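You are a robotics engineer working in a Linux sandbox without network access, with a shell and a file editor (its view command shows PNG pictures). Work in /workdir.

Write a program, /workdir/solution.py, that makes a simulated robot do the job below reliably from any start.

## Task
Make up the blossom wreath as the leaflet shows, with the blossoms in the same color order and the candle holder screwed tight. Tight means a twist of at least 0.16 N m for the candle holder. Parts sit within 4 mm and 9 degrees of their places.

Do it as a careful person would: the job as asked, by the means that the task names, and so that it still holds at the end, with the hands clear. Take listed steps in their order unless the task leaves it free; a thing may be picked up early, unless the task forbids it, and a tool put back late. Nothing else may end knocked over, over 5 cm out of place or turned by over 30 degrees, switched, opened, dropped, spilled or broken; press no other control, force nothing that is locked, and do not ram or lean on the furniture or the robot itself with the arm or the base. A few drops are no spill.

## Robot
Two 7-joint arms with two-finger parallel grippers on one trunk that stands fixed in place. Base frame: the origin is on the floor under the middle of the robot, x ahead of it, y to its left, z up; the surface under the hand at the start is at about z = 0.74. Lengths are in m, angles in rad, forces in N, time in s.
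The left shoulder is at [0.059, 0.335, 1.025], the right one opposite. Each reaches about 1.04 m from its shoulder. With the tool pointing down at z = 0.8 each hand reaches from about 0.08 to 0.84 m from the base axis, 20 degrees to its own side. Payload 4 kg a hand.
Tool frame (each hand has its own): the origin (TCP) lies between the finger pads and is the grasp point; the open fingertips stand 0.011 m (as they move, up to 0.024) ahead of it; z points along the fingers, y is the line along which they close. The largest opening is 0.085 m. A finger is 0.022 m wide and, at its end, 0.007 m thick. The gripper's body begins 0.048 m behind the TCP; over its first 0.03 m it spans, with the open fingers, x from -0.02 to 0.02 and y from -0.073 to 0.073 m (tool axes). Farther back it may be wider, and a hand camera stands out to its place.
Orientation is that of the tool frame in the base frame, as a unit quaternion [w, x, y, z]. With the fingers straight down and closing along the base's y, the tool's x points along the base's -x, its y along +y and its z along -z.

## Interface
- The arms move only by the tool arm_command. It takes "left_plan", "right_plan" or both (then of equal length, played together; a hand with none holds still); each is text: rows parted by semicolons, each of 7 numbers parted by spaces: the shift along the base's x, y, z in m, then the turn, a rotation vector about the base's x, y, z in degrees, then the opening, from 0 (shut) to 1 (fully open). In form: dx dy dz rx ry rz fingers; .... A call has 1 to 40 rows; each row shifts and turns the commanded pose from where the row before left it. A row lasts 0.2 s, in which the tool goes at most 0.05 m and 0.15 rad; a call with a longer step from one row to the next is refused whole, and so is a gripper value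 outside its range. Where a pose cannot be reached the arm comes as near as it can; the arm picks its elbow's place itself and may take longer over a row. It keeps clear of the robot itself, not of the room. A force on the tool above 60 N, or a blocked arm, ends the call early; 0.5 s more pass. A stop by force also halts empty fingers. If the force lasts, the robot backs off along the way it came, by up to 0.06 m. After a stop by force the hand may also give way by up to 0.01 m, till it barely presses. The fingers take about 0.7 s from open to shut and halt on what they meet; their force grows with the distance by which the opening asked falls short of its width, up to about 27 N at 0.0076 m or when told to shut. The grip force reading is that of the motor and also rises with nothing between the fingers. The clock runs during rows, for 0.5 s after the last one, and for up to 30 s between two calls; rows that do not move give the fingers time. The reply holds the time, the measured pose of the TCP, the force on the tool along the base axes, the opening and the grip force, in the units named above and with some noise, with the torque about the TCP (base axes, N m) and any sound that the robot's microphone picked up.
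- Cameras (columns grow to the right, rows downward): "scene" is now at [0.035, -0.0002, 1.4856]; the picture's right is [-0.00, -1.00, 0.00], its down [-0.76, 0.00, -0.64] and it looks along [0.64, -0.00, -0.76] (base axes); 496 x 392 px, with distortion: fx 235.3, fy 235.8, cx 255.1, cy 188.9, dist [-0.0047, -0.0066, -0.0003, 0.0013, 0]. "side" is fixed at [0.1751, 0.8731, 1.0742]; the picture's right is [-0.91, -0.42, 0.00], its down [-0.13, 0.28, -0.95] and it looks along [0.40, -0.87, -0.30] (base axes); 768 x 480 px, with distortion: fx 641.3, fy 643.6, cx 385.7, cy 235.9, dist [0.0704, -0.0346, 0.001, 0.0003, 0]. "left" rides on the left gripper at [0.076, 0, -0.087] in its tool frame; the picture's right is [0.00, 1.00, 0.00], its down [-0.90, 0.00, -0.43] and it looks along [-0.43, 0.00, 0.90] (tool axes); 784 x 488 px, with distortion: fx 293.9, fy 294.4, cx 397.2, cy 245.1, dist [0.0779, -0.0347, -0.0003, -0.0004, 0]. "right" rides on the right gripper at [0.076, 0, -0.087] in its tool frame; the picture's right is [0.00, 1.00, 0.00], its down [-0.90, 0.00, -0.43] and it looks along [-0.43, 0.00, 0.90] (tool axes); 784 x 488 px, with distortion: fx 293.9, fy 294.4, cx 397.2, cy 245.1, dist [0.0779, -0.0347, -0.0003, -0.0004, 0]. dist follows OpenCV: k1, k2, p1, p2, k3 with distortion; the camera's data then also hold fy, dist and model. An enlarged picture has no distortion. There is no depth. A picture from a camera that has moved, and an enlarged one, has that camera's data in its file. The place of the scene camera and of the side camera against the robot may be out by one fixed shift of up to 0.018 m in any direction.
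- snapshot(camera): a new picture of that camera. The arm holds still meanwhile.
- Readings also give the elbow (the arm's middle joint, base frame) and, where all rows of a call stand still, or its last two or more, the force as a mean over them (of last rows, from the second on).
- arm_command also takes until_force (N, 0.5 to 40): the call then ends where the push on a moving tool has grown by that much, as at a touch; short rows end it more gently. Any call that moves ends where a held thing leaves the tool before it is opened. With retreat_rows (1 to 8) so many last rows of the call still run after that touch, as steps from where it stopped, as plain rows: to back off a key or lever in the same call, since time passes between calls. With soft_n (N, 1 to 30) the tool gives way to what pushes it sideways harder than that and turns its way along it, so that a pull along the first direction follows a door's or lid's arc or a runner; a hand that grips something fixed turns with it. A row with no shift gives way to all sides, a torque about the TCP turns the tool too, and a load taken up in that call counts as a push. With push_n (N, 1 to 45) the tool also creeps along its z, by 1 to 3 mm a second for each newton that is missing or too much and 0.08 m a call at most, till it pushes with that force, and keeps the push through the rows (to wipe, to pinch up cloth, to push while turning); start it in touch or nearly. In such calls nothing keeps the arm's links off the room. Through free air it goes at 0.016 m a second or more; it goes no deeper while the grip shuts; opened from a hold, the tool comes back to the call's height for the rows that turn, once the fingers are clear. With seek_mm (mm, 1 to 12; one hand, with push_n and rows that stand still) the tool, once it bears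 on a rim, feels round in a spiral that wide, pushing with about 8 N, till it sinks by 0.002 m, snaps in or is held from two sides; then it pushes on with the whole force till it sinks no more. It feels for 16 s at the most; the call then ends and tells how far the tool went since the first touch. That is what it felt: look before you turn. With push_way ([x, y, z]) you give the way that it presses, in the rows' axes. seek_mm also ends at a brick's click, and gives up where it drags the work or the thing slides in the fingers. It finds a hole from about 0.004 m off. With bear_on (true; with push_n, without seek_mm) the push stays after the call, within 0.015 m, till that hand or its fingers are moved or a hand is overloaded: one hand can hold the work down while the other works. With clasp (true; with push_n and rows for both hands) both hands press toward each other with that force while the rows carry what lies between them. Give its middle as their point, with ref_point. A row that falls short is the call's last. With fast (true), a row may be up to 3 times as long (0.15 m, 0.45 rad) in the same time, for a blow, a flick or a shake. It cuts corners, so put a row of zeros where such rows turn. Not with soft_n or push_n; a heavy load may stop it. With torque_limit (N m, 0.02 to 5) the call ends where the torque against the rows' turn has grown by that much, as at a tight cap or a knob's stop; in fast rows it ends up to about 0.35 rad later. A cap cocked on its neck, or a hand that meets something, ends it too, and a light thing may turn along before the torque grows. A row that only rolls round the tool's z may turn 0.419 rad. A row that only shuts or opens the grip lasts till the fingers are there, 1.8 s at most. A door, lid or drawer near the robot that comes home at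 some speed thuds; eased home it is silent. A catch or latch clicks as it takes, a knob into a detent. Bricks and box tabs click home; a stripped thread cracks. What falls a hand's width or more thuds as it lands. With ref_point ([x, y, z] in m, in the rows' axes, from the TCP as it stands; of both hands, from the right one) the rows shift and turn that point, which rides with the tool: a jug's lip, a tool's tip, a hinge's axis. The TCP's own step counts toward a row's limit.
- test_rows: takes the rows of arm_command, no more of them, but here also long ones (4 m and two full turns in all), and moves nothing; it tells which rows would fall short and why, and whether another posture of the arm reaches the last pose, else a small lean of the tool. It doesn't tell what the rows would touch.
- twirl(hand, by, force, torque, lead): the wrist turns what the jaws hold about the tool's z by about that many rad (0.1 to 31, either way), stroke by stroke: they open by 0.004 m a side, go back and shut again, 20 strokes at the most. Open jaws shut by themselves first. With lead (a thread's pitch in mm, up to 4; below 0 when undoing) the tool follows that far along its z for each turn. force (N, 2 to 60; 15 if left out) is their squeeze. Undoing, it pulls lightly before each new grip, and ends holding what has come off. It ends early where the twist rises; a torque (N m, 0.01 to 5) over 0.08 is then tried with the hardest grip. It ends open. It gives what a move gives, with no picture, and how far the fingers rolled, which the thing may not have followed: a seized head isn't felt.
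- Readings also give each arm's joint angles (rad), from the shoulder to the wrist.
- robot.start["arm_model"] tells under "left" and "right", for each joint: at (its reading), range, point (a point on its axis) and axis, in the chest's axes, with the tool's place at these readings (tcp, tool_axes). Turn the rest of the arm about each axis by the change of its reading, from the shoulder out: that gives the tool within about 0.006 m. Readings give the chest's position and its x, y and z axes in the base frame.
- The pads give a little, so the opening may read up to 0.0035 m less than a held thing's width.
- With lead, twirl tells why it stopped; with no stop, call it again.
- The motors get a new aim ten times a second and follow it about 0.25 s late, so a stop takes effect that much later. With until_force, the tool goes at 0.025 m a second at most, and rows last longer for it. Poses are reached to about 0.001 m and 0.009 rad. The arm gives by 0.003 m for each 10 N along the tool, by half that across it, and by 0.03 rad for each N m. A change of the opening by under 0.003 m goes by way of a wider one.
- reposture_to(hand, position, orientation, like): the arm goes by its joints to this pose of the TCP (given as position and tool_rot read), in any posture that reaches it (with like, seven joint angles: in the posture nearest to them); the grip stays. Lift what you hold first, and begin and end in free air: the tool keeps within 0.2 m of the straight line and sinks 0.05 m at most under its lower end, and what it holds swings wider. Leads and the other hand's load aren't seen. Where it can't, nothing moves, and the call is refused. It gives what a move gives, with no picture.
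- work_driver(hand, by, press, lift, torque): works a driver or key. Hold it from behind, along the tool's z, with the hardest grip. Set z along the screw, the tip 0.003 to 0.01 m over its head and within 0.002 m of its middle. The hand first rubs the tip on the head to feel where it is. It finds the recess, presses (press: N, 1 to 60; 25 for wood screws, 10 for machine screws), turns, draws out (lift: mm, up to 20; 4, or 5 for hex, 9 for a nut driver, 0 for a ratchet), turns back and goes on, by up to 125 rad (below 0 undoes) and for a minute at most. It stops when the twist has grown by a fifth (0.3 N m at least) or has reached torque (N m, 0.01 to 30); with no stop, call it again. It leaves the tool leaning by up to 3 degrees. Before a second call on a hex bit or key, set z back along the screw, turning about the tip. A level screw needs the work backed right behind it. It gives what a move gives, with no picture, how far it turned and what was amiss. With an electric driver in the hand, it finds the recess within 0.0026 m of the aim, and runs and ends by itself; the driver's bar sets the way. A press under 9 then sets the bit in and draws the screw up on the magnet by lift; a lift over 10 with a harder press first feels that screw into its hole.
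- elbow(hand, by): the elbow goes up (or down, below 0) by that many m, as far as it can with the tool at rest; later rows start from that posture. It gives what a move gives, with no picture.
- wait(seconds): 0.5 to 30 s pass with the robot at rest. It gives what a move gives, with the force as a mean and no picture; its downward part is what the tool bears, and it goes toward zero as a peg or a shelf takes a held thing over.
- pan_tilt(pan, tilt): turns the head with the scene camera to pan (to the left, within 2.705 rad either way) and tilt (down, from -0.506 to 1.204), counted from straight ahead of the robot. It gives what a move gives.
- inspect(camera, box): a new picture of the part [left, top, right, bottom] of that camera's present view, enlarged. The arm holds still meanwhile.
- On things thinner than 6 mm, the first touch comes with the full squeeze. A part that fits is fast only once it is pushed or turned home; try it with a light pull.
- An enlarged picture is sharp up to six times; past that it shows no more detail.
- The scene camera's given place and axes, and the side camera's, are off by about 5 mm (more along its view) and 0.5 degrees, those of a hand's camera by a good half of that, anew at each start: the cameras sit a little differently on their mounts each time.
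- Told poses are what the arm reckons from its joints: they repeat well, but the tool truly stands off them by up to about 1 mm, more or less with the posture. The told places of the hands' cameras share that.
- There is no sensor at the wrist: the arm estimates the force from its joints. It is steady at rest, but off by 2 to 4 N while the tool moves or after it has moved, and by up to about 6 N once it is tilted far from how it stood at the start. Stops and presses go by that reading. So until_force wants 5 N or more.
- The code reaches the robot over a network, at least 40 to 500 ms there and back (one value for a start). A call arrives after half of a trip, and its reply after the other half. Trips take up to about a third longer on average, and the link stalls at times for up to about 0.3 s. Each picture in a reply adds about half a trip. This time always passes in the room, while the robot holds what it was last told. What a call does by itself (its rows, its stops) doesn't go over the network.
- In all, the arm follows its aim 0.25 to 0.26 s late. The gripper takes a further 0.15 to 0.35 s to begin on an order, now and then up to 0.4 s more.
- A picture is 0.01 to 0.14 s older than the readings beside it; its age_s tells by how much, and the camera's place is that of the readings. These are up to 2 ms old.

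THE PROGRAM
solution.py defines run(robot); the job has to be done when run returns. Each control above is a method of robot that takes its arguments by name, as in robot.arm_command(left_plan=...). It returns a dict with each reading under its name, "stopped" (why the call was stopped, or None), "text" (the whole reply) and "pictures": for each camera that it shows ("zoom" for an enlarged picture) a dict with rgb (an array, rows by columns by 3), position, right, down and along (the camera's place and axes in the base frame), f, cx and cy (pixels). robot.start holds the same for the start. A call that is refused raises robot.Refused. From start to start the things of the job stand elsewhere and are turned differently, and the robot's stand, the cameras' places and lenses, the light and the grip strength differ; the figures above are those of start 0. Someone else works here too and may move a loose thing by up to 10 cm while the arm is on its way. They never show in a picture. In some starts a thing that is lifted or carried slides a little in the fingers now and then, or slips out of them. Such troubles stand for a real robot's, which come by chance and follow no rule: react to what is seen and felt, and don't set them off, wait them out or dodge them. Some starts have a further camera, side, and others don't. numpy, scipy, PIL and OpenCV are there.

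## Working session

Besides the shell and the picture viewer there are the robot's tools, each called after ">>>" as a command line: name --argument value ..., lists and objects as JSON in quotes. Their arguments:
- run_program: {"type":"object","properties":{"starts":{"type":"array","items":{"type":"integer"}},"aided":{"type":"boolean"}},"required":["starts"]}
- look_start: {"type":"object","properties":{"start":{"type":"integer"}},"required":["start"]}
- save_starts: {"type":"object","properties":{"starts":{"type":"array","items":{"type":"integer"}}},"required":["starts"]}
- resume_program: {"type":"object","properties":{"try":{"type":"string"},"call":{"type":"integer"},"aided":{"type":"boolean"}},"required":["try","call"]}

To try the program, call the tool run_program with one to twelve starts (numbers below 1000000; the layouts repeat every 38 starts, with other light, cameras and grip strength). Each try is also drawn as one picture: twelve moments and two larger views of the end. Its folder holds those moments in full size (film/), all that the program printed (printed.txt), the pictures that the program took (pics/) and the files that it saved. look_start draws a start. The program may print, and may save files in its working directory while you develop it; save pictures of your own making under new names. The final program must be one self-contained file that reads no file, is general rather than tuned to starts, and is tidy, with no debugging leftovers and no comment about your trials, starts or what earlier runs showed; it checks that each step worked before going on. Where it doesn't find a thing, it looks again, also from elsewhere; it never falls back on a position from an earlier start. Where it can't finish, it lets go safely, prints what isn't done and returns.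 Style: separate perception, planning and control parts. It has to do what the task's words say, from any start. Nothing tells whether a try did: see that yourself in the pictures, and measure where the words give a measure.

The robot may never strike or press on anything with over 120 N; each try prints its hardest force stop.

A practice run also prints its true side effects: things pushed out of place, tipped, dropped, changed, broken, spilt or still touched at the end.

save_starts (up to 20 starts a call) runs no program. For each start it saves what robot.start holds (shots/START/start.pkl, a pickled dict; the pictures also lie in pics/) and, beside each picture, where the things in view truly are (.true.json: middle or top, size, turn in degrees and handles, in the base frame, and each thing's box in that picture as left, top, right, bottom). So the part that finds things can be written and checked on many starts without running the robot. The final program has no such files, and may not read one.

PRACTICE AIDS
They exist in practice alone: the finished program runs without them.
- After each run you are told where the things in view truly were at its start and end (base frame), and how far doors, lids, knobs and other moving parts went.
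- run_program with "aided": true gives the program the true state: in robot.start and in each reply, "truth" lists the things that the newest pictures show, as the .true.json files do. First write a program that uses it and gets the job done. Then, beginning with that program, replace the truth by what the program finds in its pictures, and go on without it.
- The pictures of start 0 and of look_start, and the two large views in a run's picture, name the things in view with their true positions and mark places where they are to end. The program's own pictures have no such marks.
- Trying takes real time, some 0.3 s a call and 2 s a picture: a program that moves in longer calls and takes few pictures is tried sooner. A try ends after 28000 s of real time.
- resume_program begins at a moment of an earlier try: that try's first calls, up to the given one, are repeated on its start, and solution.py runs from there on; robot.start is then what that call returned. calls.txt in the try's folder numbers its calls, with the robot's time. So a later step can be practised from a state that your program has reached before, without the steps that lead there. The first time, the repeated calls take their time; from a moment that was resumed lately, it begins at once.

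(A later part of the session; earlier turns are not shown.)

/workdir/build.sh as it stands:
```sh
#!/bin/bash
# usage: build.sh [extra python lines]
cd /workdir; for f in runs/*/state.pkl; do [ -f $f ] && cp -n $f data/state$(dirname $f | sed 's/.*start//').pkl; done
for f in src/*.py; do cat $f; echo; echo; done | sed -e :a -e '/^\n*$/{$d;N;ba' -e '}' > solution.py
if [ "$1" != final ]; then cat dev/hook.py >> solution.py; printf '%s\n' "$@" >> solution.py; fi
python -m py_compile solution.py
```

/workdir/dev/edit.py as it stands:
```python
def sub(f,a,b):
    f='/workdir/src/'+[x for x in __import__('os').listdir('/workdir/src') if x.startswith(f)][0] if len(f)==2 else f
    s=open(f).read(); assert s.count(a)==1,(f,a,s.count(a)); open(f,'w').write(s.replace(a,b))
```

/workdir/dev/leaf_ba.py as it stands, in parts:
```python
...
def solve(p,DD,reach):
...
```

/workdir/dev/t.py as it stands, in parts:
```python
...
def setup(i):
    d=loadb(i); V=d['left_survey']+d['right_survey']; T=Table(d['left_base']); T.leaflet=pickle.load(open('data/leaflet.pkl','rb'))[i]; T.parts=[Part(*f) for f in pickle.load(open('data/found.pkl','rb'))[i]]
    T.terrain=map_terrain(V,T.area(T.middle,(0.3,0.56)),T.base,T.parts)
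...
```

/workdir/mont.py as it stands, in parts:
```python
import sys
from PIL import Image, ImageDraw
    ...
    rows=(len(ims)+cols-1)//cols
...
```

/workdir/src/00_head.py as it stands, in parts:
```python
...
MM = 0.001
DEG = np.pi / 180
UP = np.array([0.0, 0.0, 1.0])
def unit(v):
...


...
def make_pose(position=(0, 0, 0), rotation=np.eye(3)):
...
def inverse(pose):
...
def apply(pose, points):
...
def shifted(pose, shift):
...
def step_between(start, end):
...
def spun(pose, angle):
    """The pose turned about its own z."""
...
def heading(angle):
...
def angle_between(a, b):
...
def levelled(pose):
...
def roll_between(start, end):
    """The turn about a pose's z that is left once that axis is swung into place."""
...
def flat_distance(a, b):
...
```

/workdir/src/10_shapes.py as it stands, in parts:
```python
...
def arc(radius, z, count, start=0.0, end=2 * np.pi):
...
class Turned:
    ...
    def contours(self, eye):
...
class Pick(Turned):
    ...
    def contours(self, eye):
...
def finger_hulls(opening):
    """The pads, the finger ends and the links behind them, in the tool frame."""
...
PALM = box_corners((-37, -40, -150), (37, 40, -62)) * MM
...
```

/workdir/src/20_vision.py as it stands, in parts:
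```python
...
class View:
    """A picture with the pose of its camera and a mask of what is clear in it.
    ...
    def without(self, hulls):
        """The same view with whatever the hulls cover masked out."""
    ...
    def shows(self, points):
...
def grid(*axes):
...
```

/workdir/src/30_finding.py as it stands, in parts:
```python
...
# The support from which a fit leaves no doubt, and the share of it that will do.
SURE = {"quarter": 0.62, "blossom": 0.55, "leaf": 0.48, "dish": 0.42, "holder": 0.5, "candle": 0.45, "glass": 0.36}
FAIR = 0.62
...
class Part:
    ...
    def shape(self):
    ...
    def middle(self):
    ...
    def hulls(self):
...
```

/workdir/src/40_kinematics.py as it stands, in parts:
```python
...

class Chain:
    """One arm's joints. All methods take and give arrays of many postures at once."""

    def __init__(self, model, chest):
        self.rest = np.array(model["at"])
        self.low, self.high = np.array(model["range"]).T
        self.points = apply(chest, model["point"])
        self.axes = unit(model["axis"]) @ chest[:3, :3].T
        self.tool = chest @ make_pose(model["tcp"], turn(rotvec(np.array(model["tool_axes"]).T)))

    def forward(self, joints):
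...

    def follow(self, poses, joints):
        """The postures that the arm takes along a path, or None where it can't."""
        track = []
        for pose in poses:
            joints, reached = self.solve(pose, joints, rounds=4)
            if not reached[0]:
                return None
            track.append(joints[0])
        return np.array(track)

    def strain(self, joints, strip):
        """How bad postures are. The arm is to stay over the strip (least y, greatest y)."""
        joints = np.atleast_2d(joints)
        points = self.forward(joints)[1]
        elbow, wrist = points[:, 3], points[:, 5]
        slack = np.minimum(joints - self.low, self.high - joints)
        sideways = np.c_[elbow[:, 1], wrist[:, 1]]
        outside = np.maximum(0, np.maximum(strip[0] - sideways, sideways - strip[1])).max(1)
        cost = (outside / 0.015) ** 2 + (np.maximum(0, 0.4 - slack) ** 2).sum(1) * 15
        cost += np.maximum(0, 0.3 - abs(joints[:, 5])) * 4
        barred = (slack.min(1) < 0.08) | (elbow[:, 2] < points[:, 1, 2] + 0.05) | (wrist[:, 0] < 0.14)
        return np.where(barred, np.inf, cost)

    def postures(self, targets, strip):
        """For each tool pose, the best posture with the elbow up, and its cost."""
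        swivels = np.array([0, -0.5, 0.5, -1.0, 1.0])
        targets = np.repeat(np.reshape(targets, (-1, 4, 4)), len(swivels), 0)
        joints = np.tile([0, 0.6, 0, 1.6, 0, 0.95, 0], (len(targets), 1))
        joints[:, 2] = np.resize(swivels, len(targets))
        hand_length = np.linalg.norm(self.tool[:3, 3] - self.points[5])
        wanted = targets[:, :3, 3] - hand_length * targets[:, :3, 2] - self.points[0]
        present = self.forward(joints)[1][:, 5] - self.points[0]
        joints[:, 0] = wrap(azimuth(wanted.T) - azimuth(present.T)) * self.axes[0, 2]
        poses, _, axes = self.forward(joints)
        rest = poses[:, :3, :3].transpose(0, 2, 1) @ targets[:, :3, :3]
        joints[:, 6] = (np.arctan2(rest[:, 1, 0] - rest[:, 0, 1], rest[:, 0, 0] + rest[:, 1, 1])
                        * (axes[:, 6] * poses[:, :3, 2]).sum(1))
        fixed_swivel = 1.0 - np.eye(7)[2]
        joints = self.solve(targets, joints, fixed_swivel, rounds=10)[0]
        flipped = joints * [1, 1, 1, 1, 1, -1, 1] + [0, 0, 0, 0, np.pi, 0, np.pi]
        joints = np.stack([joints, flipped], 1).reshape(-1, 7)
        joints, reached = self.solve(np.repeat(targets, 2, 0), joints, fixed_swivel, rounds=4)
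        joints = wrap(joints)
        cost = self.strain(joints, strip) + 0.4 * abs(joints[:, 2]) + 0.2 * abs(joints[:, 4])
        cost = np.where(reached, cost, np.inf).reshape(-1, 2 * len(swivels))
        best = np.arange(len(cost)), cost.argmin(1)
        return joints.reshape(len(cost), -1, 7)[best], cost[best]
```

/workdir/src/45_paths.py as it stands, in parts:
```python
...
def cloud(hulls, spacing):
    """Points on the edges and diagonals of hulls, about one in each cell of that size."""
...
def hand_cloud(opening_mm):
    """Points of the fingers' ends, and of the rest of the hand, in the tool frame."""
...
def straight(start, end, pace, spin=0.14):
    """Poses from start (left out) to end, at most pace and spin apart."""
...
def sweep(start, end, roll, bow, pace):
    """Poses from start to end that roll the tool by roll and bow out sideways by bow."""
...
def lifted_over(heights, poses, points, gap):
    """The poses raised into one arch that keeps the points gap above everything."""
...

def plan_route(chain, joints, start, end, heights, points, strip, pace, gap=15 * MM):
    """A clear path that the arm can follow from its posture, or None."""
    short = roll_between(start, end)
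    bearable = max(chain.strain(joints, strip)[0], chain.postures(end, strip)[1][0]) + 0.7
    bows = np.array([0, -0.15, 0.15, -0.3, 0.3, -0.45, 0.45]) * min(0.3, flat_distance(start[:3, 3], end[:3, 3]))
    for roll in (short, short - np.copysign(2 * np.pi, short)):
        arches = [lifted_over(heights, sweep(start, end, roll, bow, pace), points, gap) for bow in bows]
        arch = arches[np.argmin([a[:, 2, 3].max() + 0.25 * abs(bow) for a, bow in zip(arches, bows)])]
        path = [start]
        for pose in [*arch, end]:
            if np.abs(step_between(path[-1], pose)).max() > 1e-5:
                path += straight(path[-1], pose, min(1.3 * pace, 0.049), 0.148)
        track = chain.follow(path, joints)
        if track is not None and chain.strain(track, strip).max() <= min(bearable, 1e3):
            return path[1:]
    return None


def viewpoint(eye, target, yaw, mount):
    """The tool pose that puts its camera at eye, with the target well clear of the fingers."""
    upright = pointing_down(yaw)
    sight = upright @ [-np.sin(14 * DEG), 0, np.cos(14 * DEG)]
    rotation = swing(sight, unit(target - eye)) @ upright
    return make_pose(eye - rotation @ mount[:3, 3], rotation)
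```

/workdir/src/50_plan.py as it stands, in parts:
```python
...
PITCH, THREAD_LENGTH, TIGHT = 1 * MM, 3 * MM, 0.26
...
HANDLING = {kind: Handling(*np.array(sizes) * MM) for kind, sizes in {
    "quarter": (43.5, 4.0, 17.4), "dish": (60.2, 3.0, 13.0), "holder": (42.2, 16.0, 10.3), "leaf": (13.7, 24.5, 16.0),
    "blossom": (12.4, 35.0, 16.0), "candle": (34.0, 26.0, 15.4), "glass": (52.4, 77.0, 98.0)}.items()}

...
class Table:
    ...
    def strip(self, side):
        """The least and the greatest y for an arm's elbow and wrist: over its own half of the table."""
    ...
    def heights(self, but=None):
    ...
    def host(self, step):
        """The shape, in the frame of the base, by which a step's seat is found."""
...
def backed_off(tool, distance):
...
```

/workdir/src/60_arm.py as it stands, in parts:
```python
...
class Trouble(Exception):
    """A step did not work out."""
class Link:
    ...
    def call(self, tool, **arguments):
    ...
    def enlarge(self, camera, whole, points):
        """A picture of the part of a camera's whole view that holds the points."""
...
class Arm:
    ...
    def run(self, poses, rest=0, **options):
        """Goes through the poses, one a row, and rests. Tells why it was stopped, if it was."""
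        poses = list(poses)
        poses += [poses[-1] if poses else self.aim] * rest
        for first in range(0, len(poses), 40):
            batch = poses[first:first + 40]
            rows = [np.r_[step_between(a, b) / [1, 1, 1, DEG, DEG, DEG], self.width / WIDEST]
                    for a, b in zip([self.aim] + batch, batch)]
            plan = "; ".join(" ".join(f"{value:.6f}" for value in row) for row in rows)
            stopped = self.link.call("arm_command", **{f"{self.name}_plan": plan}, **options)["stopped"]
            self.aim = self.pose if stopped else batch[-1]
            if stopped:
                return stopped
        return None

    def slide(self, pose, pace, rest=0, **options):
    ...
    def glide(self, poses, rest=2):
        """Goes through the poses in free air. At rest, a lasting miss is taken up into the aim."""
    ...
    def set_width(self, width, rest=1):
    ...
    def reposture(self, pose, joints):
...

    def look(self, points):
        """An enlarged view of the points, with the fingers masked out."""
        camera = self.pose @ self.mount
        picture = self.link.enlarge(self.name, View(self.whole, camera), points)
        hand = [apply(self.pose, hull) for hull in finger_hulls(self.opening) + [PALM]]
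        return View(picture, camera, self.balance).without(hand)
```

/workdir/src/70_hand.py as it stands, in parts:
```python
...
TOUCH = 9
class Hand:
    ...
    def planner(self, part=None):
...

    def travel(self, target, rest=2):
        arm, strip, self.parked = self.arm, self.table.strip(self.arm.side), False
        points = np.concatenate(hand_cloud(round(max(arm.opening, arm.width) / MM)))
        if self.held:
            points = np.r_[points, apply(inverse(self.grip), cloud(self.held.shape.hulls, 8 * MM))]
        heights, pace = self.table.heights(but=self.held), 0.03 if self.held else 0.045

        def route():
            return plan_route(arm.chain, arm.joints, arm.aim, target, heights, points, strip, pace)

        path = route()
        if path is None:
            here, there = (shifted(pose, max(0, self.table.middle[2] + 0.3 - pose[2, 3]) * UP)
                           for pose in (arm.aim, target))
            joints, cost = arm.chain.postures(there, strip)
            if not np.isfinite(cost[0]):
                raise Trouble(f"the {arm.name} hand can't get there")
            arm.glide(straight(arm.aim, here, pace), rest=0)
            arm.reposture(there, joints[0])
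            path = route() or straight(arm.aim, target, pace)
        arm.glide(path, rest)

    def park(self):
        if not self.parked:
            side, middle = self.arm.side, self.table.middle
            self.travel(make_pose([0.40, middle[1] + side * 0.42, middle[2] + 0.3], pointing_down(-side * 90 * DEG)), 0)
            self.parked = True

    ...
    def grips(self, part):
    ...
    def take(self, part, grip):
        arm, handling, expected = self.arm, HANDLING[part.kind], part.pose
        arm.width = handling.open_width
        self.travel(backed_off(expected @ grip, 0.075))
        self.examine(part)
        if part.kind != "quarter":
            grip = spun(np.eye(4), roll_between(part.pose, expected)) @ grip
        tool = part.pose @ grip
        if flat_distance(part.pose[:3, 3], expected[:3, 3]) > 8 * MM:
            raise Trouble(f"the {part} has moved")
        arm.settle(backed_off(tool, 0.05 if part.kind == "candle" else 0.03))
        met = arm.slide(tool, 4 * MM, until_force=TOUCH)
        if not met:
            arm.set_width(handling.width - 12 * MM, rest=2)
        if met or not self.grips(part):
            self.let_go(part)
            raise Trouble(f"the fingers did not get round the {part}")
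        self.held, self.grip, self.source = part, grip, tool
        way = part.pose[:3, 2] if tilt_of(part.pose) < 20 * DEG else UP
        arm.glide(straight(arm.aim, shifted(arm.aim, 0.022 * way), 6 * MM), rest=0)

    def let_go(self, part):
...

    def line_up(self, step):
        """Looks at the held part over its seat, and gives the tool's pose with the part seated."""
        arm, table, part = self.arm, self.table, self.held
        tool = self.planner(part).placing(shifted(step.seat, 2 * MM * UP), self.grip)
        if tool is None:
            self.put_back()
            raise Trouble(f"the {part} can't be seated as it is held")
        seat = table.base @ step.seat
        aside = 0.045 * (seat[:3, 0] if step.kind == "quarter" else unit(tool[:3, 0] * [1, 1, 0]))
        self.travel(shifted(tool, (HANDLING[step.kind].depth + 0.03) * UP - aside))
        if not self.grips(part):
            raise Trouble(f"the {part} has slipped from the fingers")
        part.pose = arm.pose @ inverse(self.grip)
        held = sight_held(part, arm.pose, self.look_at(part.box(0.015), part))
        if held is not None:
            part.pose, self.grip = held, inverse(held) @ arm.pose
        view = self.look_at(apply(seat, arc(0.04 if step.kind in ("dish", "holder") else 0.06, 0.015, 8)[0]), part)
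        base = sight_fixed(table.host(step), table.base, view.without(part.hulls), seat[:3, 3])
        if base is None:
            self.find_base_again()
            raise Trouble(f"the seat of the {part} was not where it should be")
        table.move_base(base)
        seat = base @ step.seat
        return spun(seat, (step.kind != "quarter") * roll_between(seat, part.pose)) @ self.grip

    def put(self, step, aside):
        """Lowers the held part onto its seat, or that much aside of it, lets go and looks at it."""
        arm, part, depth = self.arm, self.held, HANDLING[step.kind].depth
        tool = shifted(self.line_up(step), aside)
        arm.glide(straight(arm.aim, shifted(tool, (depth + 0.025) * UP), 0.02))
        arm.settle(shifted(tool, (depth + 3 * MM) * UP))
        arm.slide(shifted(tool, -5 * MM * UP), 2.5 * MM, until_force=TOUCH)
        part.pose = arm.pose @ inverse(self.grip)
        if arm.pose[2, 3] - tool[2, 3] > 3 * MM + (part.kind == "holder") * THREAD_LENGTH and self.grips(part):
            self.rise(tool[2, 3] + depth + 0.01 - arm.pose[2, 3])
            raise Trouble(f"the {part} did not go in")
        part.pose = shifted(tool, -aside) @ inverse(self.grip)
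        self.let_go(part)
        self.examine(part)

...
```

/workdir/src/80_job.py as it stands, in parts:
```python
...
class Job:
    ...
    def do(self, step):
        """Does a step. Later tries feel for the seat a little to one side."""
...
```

```bash
cd /workdir && cat dev/hook.py dev/common.py dev/edit.py dev/t.py; ls dev data runs | head -150
```

```text
# ---------------- development hook ----------------
import os as _os, pickle as _pk, re as _re, time as _time
np.set_printoptions(suppress=True, linewidth=200)
_S = int(_re.search(r'start(\d+)', _os.getcwd()).group(1)) if 'start' in _os.getcwd() else -1
_log = open('log.txt', 'w', buffering=1); _n = [0]
def log(*a): print(*a, file=_log)
_call = Link.call
def _logged(self, tool, **k):
    _n[0] += 1
    r = _call(self, tool, **k)
    h = k.get('hand') or ('left' if 'left_plan' in k else 'right' if 'right_plan' in k else None)
    if h and 'clock' in r:
        opt = {a: b for a, b in k.items() if 'plan' not in a and a not in ('hand', 'like', 'orientation', 'position')}
        extra = [l for l in r['text'].split('\n') if not _re.match(r'(left_|right_|clock|chest|head|left joints|right joints)', l) and l.strip()]
        log(f"#{_n[0]} t{r['clock']:.1f} {h[0]} {tool if tool != 'arm_command' else k[h + '_plan'].count(';') + 1} {opt or ''} p{(np.array(r[h + '_position']) * 1000).round(1)} F{np.round(r[h + '_contact_force'], 1)} o{r[h + '_opening'] * 1000:.1f} g{r[h + '_gripper_force']:.0f}", ' | '.join(extra).replace(': the force on the tool changed by as much as was asked','').replace('; the commanded pose now lies on the row\'s line, as far along as the tool got','')[:400])
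        _pk.dump((_n[0], tool, k, h, {a: r[a] for a in r if a.startswith(h)}), _moves); _moves.flush()
    if tool == 'inspect' and r.get('truth'): _truth[:] = r['truth']
    return r
_truth = []; _moves = open("moves.bin", "wb")
Link.call = _logged
def _draw(view, items, name):
    im = view.rgb.copy(); im[view.clear == 0] = im[view.clear == 0] * 0.7
    for k, (shape, pose) in enumerate(items):
        for u in outline(view, shape, pose)[2]: cv2.circle(im, tuple((u * 16).astype(int)), 12, (255, 0, 0) if k == 0 else (0, 0, 255), -1, cv2.LINE_AA, 4)
    cv2.imwrite(f'{_n[0]:04d}_{name}.jpg', im[..., ::-1], [cv2.IMWRITE_JPEG_QUALITY, 88])
_fits = []
_best_of = best_of
def best_of(fits):
    f = _best_of(fits); _fits.append(f); return f
def _wrap(name, get):
    f = globals()[name]
    def g(*a):
        shape, pose, view, label = get(*a); t = _time.process_time(); _fits.clear(); r = f(*a)
        fit = _fits[-1]
        log(f"   {name} #{_n[0]} {label} sup {fit.support:.2f} d{(step_between(pose, fit.pose) / [MM, MM, MM, DEG, DEG, DEG]).round(1)} tilt {tilt_of(fit.pose) / DEG:.1f} at {(fit.pose[:3, 3] / MM).round(1)} {'NONE' if r is None else ''} {_time.process_time() - t:.1f}s")
        key = {'dish': 'collar', 'holder': 'socket', 'glass': 'chimney', '': 'base'}.get(label.split(' ')[-1], label.split(' ')[-1])
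        T = sorted([x for x in _truth if key in x['name'] or (key == 'chimney' and 'glass' in x['name'])], key=lambda x: np.linalg.norm(np.array(x['centre']) - fit.pose[:3, 3]))
        if T: log(f"      true {(np.array(T[0]['centre'][:2]) / MM).round()} foot {T[0]['foot_top_z'][0] / MM:.0f} tilt {T[0]['tilt']} yaw {T[0]['yaw']}")
        _draw(view, [(shape, fit.pose)], name[6:])
        v = copy(view); v.smoothed = {}; v.rgb = None; v.clear = np.packbits(v.clear)
        _pk.dump((label, pose, fit.pose, v.__dict__, [x for x in a if isinstance(x, np.ndarray)]), open(f'{_n[0]:04d}_{name[6:]}.pkl', 'wb'))
        return r
    globals()[name] = g
_wrap('sight_lying', lambda p, v: (p.shape, p.pose, v, str(p)))
_wrap('sight_held', lambda p, t, v: (p.shape, p.pose, v, str(p)))
_wrap('sight_fixed', lambda s, p, v, n: (s, p, v, ''))
_study = Job.study_table
def _cached(self):
    f = f'/workdir/data/state{_S}.pkl'; T = self.table
    if CACHE and _os.path.exists(f):
        T.base, T.middle, T.leaflet, T.terrain, poses, steps, arms = _pk.load(open(f, 'rb'))
        for p, q in zip(T.parts, poses): p.pose = q
        self.steps = [Step(*s) for s in steps]
        for h, a in zip(self.hands, arms): h.arm.mount, h.arm.balance = a
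    else:
        _study(self)
        _pk.dump((T.base, T.middle, T.leaflet, T.terrain, [p.pose for p in T.parts], [(s.kind, s.colour, s.seat) for s in self.steps], [(h.arm.mount, h.arm.balance) for h in self.hands]), open('state.pkl', 'wb'))
    for p in T.parts: log(p, None if p.pose is None else ((p.pose[:3, 3] / MM).round(1), round(tilt_of(p.pose) / DEG)))
    self.steps = KEEP(self.steps)
Job.study_table = _cached
CACHE = True
KEEP = lambda steps: steps
_init = Job.__init__
def _resumable(self, robot):
    if 'left' not in robot.start.get('pictures', {}):
        s = _pk.load(open(f'/workdir/shots/{_S}/start.pkl', 'rb')); robot.start['pictures'] = s['pictures']; robot.start['arm_model'] = s['arm_model']
    _init(self, robot)
Job.__init__ = _resumable
import os; os.environ["OMP_NUM_THREADS"]=os.environ["OPENBLAS_NUM_THREADS"]="1"
import sys,glob,pickle,json,time
sys.path.insert(0,'/workdir')
for _f in sorted(glob.glob('/workdir/src/*.py')): exec(compile(open(_f).read(),_f,'exec'))
from mont import mont
np.set_printoptions(precision=4,suppress=True,linewidth=200)
def told(p):
    U,_,Vt=np.linalg.svd(np.c_[p['right'],p['down'],p['along']]); return make_pose(p['position'],U@Vt)
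def draw(view,items,scale=1,gain=1):
    im=cv2.resize(np.clip(view.rgb*float(gain),0,255).astype(np.uint8),None,fx=scale,fy=scale,interpolation=cv2.INTER_AREA if scale<1 else cv2.INTER_CUBIC)
    for k,(shape,pose) in enumerate(items):
        for u in outline(view,shape,pose)[2]: cv2.circle(im,tuple((((u+.5)*scale-.5)*16).astype(int)),12,(255,0,0),-1,cv2.LINE_AA,4)
    return im
def mkview(d):
    v=View.__new__(View); v.__dict__.update(d); v.smoothed={}; return v
def load(i):
    d=pickle.load(open(f'/workdir/data/s{i}.pkl','rb'))
    for k in ('left_cal','right_cal','left_survey','right_survey'): d[k]=[mkview(x) for x in d[k]]
    for k in ('scene','leaflet'): d[k]=mkview(d[k])
    return d
def crop(v,p,half=0.05,size=200,items=(),gain=1):
    u=v.project(np.array(p)); r=half/v.pixel_size(np.array(p)); s=size/(2*r)
    M=np.array([[s,0,size/2-s*u[0]],[0,s,size/2-s*u[1]]]); im=cv2.warpAffine(np.clip(v.rgb*float(gain),0,255).astype(np.uint8),M,(size,size),flags=cv2.INTER_CUBIC)
    for shape,pose in items:
        for q in outline(v,shape,pose)[2]: cv2.circle(im,tuple(((q*s+M[:,2])*16).astype(int)),8,(255,0,0),-1,cv2.LINE_AA,4)
    return im
def label(im,t):
    cv2.putText(im,str(t),(2,12),0,0.42,(0,0,0),3); cv2.putText(im,str(t),(2,12),0,0.42,(255,255,255),1); return im
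def near(views,p,n):
    return sorted([v for v in views if v.shows(np.array(p))],key=lambda v:flat_distance(v.eye,p))[:n]
def loadb(i):
    d=load(i); c=d['left_base'][:3,3]
    for s in ('left','right'):
        for v in d[s+'_cal']+d[s+'_survey']: v.balance=0.
        b=np.median(d[s+'_cal'][0].hues(c+arc(0.07,0,100)[0]),0)
        for v in d[s+'_cal']+d[s+'_survey']: v.balance=b
    return d
cv2.setNumThreads(1)
def shot(run,n,name='*'):
    f=sorted(glob.glob(f'/workdir/runs/{run}/{int(n):04d}_{name}.pkl'))[0]; lab,pose,fit,d,extra=pickle.load(open(f,'rb')); v=mkview(d)
    calls=[l.split() for l in open(f'/workdir/runs/{run}/calls.txt')]; k=sum(1 for c in calls if c[0].isdigit() and int(c[0])<=int(n) and 'inspect' in c)
    g=sorted(glob.glob(f'/workdir/runs/{run}/pics/*_zoom.png'),key=lambda s:int(s.split('/')[-1].split('_')[0]))
    v.rgb=np.ascontiguousarray(cv2.imread(g[k-1])[...,::-1]); v.clear=np.unpackbits(v.clear).reshape(v.rgb.shape[:2])
    return lab,pose,fit,v,extra
def sub(f,a,b):
    f='/workdir/src/'+[x for x in __import__('os').listdir('/workdir/src') if x.startswith(f)][0] if len(f)==2 else f
    s=open(f).read(); assert s.count(a)==1,(f,a,s.count(a)); open(f,'w').write(s.replace(a,b))
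exec(open('dev/common.py').read())
from multiprocessing import Pool
class R: pass
def setup(i):
    d=loadb(i); V=d['left_survey']+d['right_survey']; T=Table(d['left_base']); T.leaflet=pickle.load(open('data/leaflet.pkl','rb'))[i]; T.parts=[Part(*f) for f in pickle.load(open('data/found.pkl','rb'))[i]]
    T.terrain=map_terrain(V,T.area(T.middle,(0.3,0.56)),T.base,T.parts)
    r=R(); r.start=pickle.load(open(f'shots/{i}/start.pkl','rb')); link=Link(r); return T,[Arm(link,n) for n in('left','right')]
def job(i):
    T,arms=setup(i); s=f'{i}:'; t=time.time()
    for st in steps_of_leaflet(['purple','green','yellow','pink','green','white']*2):
        o=[]
        for p in T.parts:
            if (p.kind,p.colour)==(st.kind,st.colour) and p.seat is None:
                a=arms[int(p.middle[1]<T.middle[1])]; o.append((*Planner(T,a.chain,a.joints,a.side,p).grip(st.seat),p))
        g,c,p=min(o,key=lambda x:x[1])
        if g is None: s+=f' {p} NONE({tilt_of(p.pose)/DEG:.0f},{p.middle[:2].round(2)})'
        elif c>1.5 or abs(g[2,0])>0.1: s+=f' {p.kind[0]}({tilt_of(p.pose)/DEG:.0f}) L{np.arcsin(g[2,0])/DEG:.0f} c{c:.1f}'
        p.seat=st.seat; p.pose=T.base@st.seat
    return s+f' {time.time()-t:.0f}s'
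if __name__=='__main__': print('\n'.join(Pool(2).map(job,range(20),1)))
data:
found.pkl
leaflet.pkl
round.pkl
s0.pkl
s1.pkl
s10.pkl
s11.pkl
s12.pkl
s13.pkl
s14.pkl
s15.pkl
s16.pkl
s17.pkl
s18.pkl
s19.pkl
s2.pkl
s3.pkl
s4.pkl
s5.pkl
s6.pkl
s7.pkl
s8.pkl
s9.pkl
state0.pkl
state1.pkl
state2.pkl
state3.pkl
state4.pkl
state5.pkl

dev:
cal0.py
calR.pkl
collect.py
common.py
edit.py
exp.py
exp2.py
exp_pin.py
find_test.py
geo1.py
geo2.py
geo3.py
held_test.py
hook.py
leaf_ba.py
lib0.py
pickgeo.pkl
retries.py
rim_test.py
show.py
show2.py
t.py
t2.py
t3.py
tip_test.py

runs:
002_start0
003_start0
004_start0
005_start0
006_start0
007_start0
007_start1
007_start2
008_start10
008_start11
008_start3
008_start4
008_start5
008_start6
008_start7
008_start8
008_start9
009_start12
009_start13
009_start14
009_start15
009_start16
009_start17
009_start18
009_start19
010_start4
011_start4
012_start4
013_start4
014_start4
015_start4
016_start4
017_start4
018_start4
019_start4
019_start6
020_start4
021_start0
021_start1
021_start2
021_start3
021_start4
021_start5
022_start4
023_start0
```

```bash
cd /workdir && ls runs/021_start1 | grep -v "_lying\|_held\|_fixed" ; ls runs/021_start1/film; ls runs/023_start0 | head -20; cat runs/023_start0/log.txt | cut -c1-500 | tail -20; cat dev/exp.py
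```

```text
calls.txt
film
film.png
log.txt
pics
printed.txt
solution.py
state.pkl
00_0s.png
01_25s.png
02_50s.png
03_101s.png
04_129s.png
05_170s.png
06_226s.png
07_361s.png
08_451s.png
09_560s.png
10_692s.png
11_835s.png
calls.txt
film
film.png
log.txt
moves.bin
pics
printed.txt
solution.py
#1 t2.4 r 9  p[ 720.1 -299.8  930.3] F[0.4 1.9 0.7] o85.1 g0 
#2 t5.0 r 14  p[ 718.3 -299.3 1043.3] F[-0.4  1.6  0.5] o85.1 g0 right hand out of reach, approached as far as the arm can: row 5 (row 5: joint 4, 7 at its end (1 is at the shoulder); short by 0.012 m and 0.0 rad)
#3 t5.9 r 8  p[ 720.5 -299.5 1042.4] F[ 0.   1.5 -0.6] o85.1 g0 right hand out of reach, approached as far as the arm can: row 1 (row 1: joint 4, 7 at its end (1 is at the shoulder); short by 0.023 m and 0.0 rad)
#4 t8.5 r 8  p[ 570.2 -299.5 1042.4] F[-0.4  1.2 -0.2] o85.1 g0 
def run(robot):
    link=Link(robot); a=Arm(link,'right')
    def ex(tag): r=link.readings; print(tag,(a.pose[:3,3]*1000).round(1),(a.aim[:3,3]*1000).round(1),a.joints.round(2),{k:v for k,v in r.items() if not k.startswith(('left','right','chest','head','text','clock','truth','pictures'))},[l for l in r['text'].split('\n') if not _re.match(r'(left_|right_|clock|chest|head|left joints|right joints|truth)', l) and l.strip()])
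    a.slide(make_pose([0.72,-0.3,0.93],a.aim[:3,:3]),0.04,2); ex('a')
    rows='; '.join(['0 0 0.03 0 0 0 1']*5+['-0.03 0 0 0 0 0 1']*5); r=robot.test_rows(right_plan=rows); print({k:v for k,v in r.items() if k!='truth'})
    r=robot.test_rows(right_plan='0 0 -0.01 0 0 0 1'); print({k:v for k,v in r.items() if k!='truth'})
    p=straight(a.aim,shifted(a.aim,0.15*UP),0.03); p+=straight(p[-1],shifted(p[-1],[-0.15,0,0]),0.03); a.run(p,2); ex('through')
    a.slide(shifted(a.aim,[0.15,0,0]),0.03,2); ex('out'); a.slide(shifted(a.aim,[-0.15,0,0]),0.03,2); ex('back')
```

View /workdir/runs/021_start1/film.png

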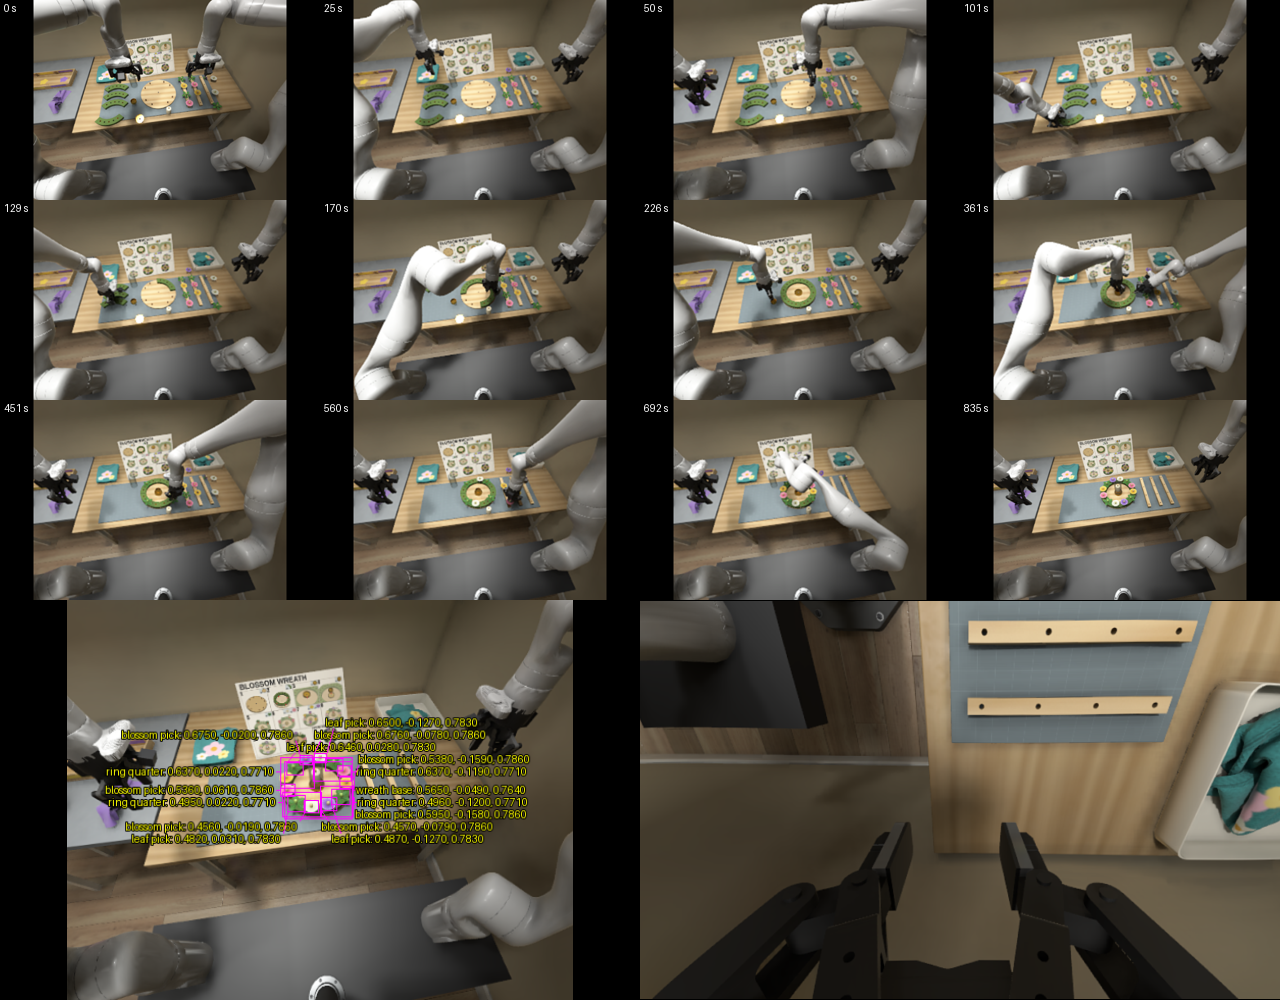

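```bash
cd /workdir && cat runs/023_start0/printed.txt | cut -c1-900; cat runs/021_start1/printed.txt | cut -c1-300
```

```text
a [ 720.1 -299.8  930.3] [ 720. -300.  930.] [-0.15  1.05 -0.74  0.66  0.62  1.57  2.87] {'stopped': None} []
{'stopped': None, 'text': 'right hand would fall short: row 4, 5, 6, 7, 8, 9, 10 (row 4: joint 4, 7 at its end (1 is at the shoulder); short by 0.007 m and 0.0 rad; another posture of the arm reaches the last pose)', 'right hand would fall short': 'row 4, 5, 6, 7, 8, 9, 10 (row 4: joint 4, 7 at its end (1 is at the shoulder); short by 0.007 m and 0.0 rad; another posture of the arm reaches the last pose)', 'pictures': {}}
{'stopped': None, 'text': 'every row is in reach', 'every row is in reach': '', 'pictures': {}}
through [ 718.3 -299.3 1043.3] [ 570. -300. 1080.] [ 0.03  1.11 -1.04  0.06  1.02  2.    3.06] {'stopped': None} ['right hand out of reach, approached as far as the arm can: row 5 (row 5: joint 4, 7 at its end (1 is at the shoulder); short by 0.012 m and 0.0 rad)']
out [ 720.5 -299.5 1042.4] [ 720. -300. 1080.] [ 0.04  1.12 -1.03  0.02  1.02  2.    3.08] {'stopped': None} ['right hand out of reach, approached as far as the arm can: row 1 (row 1: joint 4, 7 at its end (1 is at the shoulder); short by 0.023 m and 0.0 rad)']
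back [ 570.2 -299.5 1042.4] [ 570. -300. 1080.] [-0.51  0.79 -1.28  1.2   0.75  1.63  2.54] {'stopped': None} []
white blossom: the white blossom did not go in
purple blossom: the right arm was stopped: stopped in row 8 (right hand): the held thing left the tool; the commanded pose is now the measured one
white candle: the white candle did not go in
white candle: the white candle did not go in
clear glass: the clear glass did not go in
The wreath is made up.
```

```bash
cd /workdir && cat > /tmp/a.py <<'E'
exec(open('dev/t.py').read().split("def job")[0])
T,arms=setup(0); print(arms[1].chain.low,arms[1].chain.high)
E
python /tmp/a.py; grep -c reposture runs/021_*/log.txt; grep -B3 -A6 -m3 "reposture\|out of reach" runs/021_start0/log.txt | cut -c1-260 | head -50
```

```text
[-3.0543 -2.1991 -3.0543  0.0349 -3.0543 -2.042  -3.0543] [3.0543 2.1991 3.0543 2.5307 3.0543 2.042  3.0543]
runs/021_start0/log.txt:1
runs/021_start1/log.txt:0
runs/021_start2/log.txt:0
runs/021_start3/log.txt:0
runs/021_start4/log.txt:0
runs/021_start5/log.txt:1
#204 t469.6 r 13  p[ 688.3 -309.1  965.1] F[-1.   0.5  1. ] o26.3 g0 
#206 t471.6 r 6  p[ 589.9 -306.9  976.3] F[-2.3  0.5  0.2] o26.3 g0 
#208 t473.1 r 2  p[ 589.9 -306.9 1048.5] F[-2.1 -0.1  1.6] o26.3 g0 
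#209 t476.0 r reposture_to  p[ 644.4 -377.2 1047.3] F[-2.7 -0.6  0.9] o26.3 g0 
#210 t477.6 r 5  p[ 643.9 -376.4  950.6] F[-1.1 -0.1  0.4] o26.3 g0 
#212 t486.2 r 15  p[ 716.6 -277.4  866.9] F[-1.3  0.5 -0.6] o26.3 g0 
   sight_lying #213 green leaf sup 0.48 d[ 0.9 -0.2  2.1 -2.   2.   0.4] tilt 52.4 at [ 684.3 -302.9  752.3]  0.5s
#214 t488.4 r 5  p[ 717.7 -285.   821.9] F[-1.7 -0.6  0.4] o26.3 g0 
#215 t490.6 r 8 {'until_force': 9} p[ 714.4 -291.8  793.3] F[-0.4  0.2 -1.4] o26.3 g0 
#216 t492.0 r 2  p[ 715.9 -290.   798.4] F[-1.1  1.3  5.4] o0.0 g4 
--
#222 t502.3 r 8 {'until_force': 9} p[ 714.7 -291.8  792.1] F[0.3 1.  0. ] o26.6 g0 
#223 t503.7 r 2  p[ 714.9 -291.9  792.3] F[0.3 1.3 0. ] o13.7 g26 
#224 t505.1 r 4  p[ 715.  -292.   814.7] F[ 0.4 -0.8 -0.9] o13.7 g27 
#225 t507.7 r 8  p[ 714.6 -292.5  959.6] F[-2.2 -1.3  1. ] o13.7 g27 right hand out of reach, approached as far as the arm can: row 6 (row 6: joint 4, 6 at its end (1 is at the shoulder); short by 0.029 m and 0.0 rad)
#227 t509.1 r 4  p[ 714.7 -292.3  959.6] F[-2.3 -0.8  1.1] o13.7 g27 
#228 t510.3 r 1  p[ 714.7 -292.3  959.6] F[-2.1 -0.9  1.3] o13.7 g26 
#230 t511.7 r 4  p[ 714.7 -292.3  959.6] F[-2.1 -0.8  1.2] o13.7 g26 
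#231 t512.8 r 1  p[ 714.7 -292.3  959.6] F[-1.7 -1.4  0.9] o13.7 g27 
#233 t514.3 r 4  p[ 714.7 -292.3  959.6] F[-1.9 -0.8  0.8] o13.7 g26 
#234 t515.4 r 1  p[ 714.7 -292.3  959.6] F[-1.9 -0.8  1.2] o13.7 g26 
```

```bash
cd /workdir && cat > /tmp/e.py <<'E'
exec(open('dev/edit.py').read())
sub('40','''        track = []
        for pose in poses:
            joints, reached = self.solve(pose, joints, rounds=4)
            if not reached[0]:
                return None''','''        track, least_slack = [], np.minimum(self.slack(joints) - 0.01, 0.03)
        for pose in poses:
            joints, reached = self.solve(pose, joints, rounds=4)
            if not reached[0] or np.any(self.slack(joints) < least_slack):
                return None''')
sub('40','''    def follow(self, poses, joints):''','''    def slack(self, joints):
        return np.minimum(joints - self.low, self.high - joints)

    def follow(self, poses, joints):''')
sub('40','''        elbow, wrist = points[:, 3], points[:, 5]
        slack = np.minimum(joints - self.low, self.high - joints)
''','''        elbow, wrist, slack = points[:, 3], points[:, 5], self.slack(joints)
''')
sub('40','''        cost += np.maximum(0, 0.3 - abs(joints[:, 5])) * 4
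''','')
sub('40','''        return np.where(barred, np.inf, cost)
''','''        return cost + BARRED * barred
''')
sub('40','''        cost = np.where(reached, cost, np.inf).reshape(-1, 2 * len(swivels))''','''        cost += np.maximum(0, 0.3 - abs(joints[:, 5])) * 4
        cost = np.where(reached & (cost < BARRED), cost, np.inf).reshape(-1, 2 * len(swivels))''')
sub('40','''

class Chain:''','''
# The cost from which a posture or a path won't do.
BARRED = 30


class Chain:''')
s=open('src/45_paths.py').read(); a=s.index('def plan_route'); b=s.index('def viewpoint')
s=s[:a]+'''def plan_route(chain, joints, start, end, heights, points, strip, pace, gap):
    """The least awkward clear path that the arm can follow from its posture, and its cost."""
    short, routes = roll_between(start, end), [(None, np.inf)]
    bows = np.array([0, -0.15, 0.15, -0.3, 0.3, -0.45, 0.45]) * min(0.3, flat_distance(start[:3, 3], end[:3, 3]))
    for roll in (short, short - np.copysign(2 * np.pi, short)):
        arches = [lifted_over(heights, sweep(start, end, roll, bow, pace), points, gap) for bow in bows]
        detours = [arch[:, 2, 3].max() + 0.25 * abs(bow) for arch, bow in zip(arches, bows)]
        for choice in np.argsort(detours)[:3]:
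            path = [start]
            for pose in [*arches[choice], end]:
                if np.abs(step_between(path[-1], pose)).max() > 1e-5:
                    path += straight(path[-1], pose, min(1.3 * pace, 0.049), 0.148)
            track = chain.follow(path, joints)
            if track is not None:
                strain = chain.strain(track, strip)
                on_the_way = strain.max() - strain[[0, -1]].max()
                routes.append((path[1:], strain[-1] + 0.5 * on_the_way + 0.08 * abs(roll)))
                if on_the_way < 1:
                    break
    return min(routes, key=lambda route: route[1])


'''+s[b:]
open('src/45_paths.py','w').write(s)
sub('60','''            stopped = self.link.call("arm_command", **{f"{self.name}_plan": plan}, **options)["stopped"]
''','''            reply = self.link.call("arm_command", **{f"{self.name}_plan": plan}, **options)
            stopped = reply["stopped"] or ("out of reach" if "out of reach" in reply["text"] else None)
''')
s=open('src/70_hand.py').read(); a=s.index('    def travel'); b=s.index('    def park')
s=s[:a]+'''    def route(self, joints, start, end):
        arm = self.arm
        points = np.concatenate(hand_cloud(round(max(arm.opening, arm.width) / MM)))
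        if self.held:
            points = np.r_[points, apply(inverse(self.grip), cloud(self.held.shape.hulls, 8 * MM))]
        pace, gap = (0.03, 0.025) if self.held else (0.045, 0.02)
        return plan_route(arm.chain, joints, start, end, self.table.heights(but=self.held), points,
                          self.table.strip(arm.side), pace, gap)

    def travel(self, target, rest=2):
        """Goes over whatever is in the way, by way of a new posture if that serves much better."""
        arm, strip, self.parked = self.arm, self.table.strip(self.arm.side), False
        path, cost = self.route(arm.joints, arm.aim, target)
        if cost > min(arm.chain.postures(target, strip)[1][0], 5) + 2:
            hub = make_pose([0.40, *self.table.middle[1:] + [arm.side * 0.2, 0.3]], levelled(target)[:3, :3])
            hubs = [spun(hub, angle * DEG) for angle in (0, 90, -90, 180)]
            options = [(self.route(joints, pose, target)[1] + 0.3 * strain, pose, joints)
                       for pose, joints, strain in zip(hubs, *arm.chain.postures(hubs, strip))]
            onward, hub, joints = min(options, key=lambda option: option[0])
            way = min((self.route(arm.joints, arm.aim, pose) for pose in hubs), key=lambda route: route[1])[0]
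            if onward + 1 < cost and way is not None:
                arm.glide(way)
                arm.reposture(hub, joints)
                path, cost = self.route(arm.joints, arm.aim, target)
        if cost > BARRED / 2:
            raise Trouble(f"the {arm.name} hand can't get there")
        arm.glide(path, rest)

'''+s[b:]
open('src/70_hand.py','w').write(s)
sub('60','''    def look(self, points):
        """An enlarged view of the points, with the fingers masked out."""
        camera = self.pose @ self.mount
        picture = self.link.enlarge(self.name, View(self.whole, camera), points)
        hand = [apply(self.pose, hull) for hull in finger_hulls(self.opening) + [PALM]]
        return View(picture, camera, self.balance).without(hand)''','''    def view(self, picture, tool):
        """A picture as taken with the tool in that pose, with the hand masked out."""
        hand = [apply(tool, hull) for hull in finger_hulls(self.opening) + [PALM]]
        return View(picture, tool @ self.mount, self.balance).without(hand)

    def look(self, points):
        """An enlarged view of the points."""
        return self.view(self.link.enlarge(self.name, self.view(self.whole, self.pose), points), self.pose)''')
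sub('70','''        met = arm.slide(tool, 4 * MM, until_force=TOUCH)
        if not met:
            arm.set_width(handling.width - 12 * MM, rest=2)
        if met or not self.grips(part):
            self.let_go(part)
            raise Trouble(f"the fingers did not get round the {part}")
        self.held, self.grip, self.source = part, grip, tool''','''        arm.slide(tool, 4 * MM, until_force=TOUCH)
        short = (tool - arm.aim)[:3, 3] @ tool[:3, 2]
        if short < 2.5 * MM:
            arm.set_width(handling.width - 12 * MM, rest=2)
        if not self.grips(part):
            self.let_go(part)
            raise Trouble(f"the fingers did not get round the {part}")
        self.held, self.grip, self.source = part, backed_off(grip, short), arm.aim''')
sub('70','''    def line_up(self, step):''','''    def lookout(self, step, tool):
        """The pose, over and beside tool, from which the camera best sees a seat past the held part."""
        arm, table = self.arm, self.table
        seat = (table.base @ step.seat)[:3, 3]
        marks = apply(table.base, table.host(step).contours(step.seat[:3, 3] + UP)[0])
        marks = marks[flat_distance(marks, seat) < 0.036] + arc(6 * MM, 0, 6)[0][:, None]
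        over = shifted(tool, (HANDLING[step.kind].depth + 0.035) * UP)
        poses = [shifted(over, distance * heading(angle * DEG))
                 for distance, angle in grid((0.03, 0.045, 0.06, 0.075), np.arange(0, 360, 20))]
        costs = 0.2 * np.minimum(self.planner(self.held).costs(poses, arm.opening), 10)
        for k, pose in enumerate(poses):
            view = arm.view(arm.whole, pose).without(apply(pose @ inverse(self.grip), self.held.shape.hulls[i])
                                                     for i in range(len(self.held.shape.hulls)))
            costs[k] += (angle_between(view.eye - seat, UP) + 3 * flat_distance(pose[:3, 3], over[:3, 3])
                         - 3 * view.shows(marks).mean())
        return poses[costs.argmin()]

    def line_up(self, step):''')
sub('70','''            view = arm.view(arm.whole, pose).without(apply(pose @ inverse(self.grip), self.held.shape.hulls[i])
                                                     for i in range(len(self.held.shape.hulls)))
''','''            held = [apply(pose @ inverse(self.grip), hull) for hull in self.held.shape.hulls]
            view = arm.view(arm.whole, pose).without(held)
''')
sub('70','''        aside = 0.045 * (seat[:3, 0] if step.kind == "quarter" else unit(tool[:3, 0] * [1, 1, 0]))
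        self.travel(shifted(tool, (HANDLING[step.kind].depth + 0.03) * UP - aside))
''','''        self.travel(self.lookout(step, tool))
''')
sub('70','''        tool = shifted(self.line_up(step), aside)
''','''        tool = shifted(self.line_up(step), aside + (part.kind == "holder") * THREAD_LENGTH * UP)
''')
sub('70','''> 3 * MM + (part.kind == "holder") * THREAD_LENGTH and self.grips(part):''','''> 3 * MM and self.grips(part):''')
sub('50','"blossom": (12.4, 35.0, 16.0)','"blossom": (12.4, 35.5, 16.0)')
sub('50','"holder": (42.2, 16.0, 10.3)','"holder": (42.2, 16.0, 7.5)')
sub('30','"leaf": 0.48, "dish": 0.42','"leaf": 0.54, "dish": 0.46')
E
python /tmp/e.py && rm -f data/state*.pkl runs/0*/state.pkl && ./build.sh "CACHE=False"
```

```text
(no output)
```

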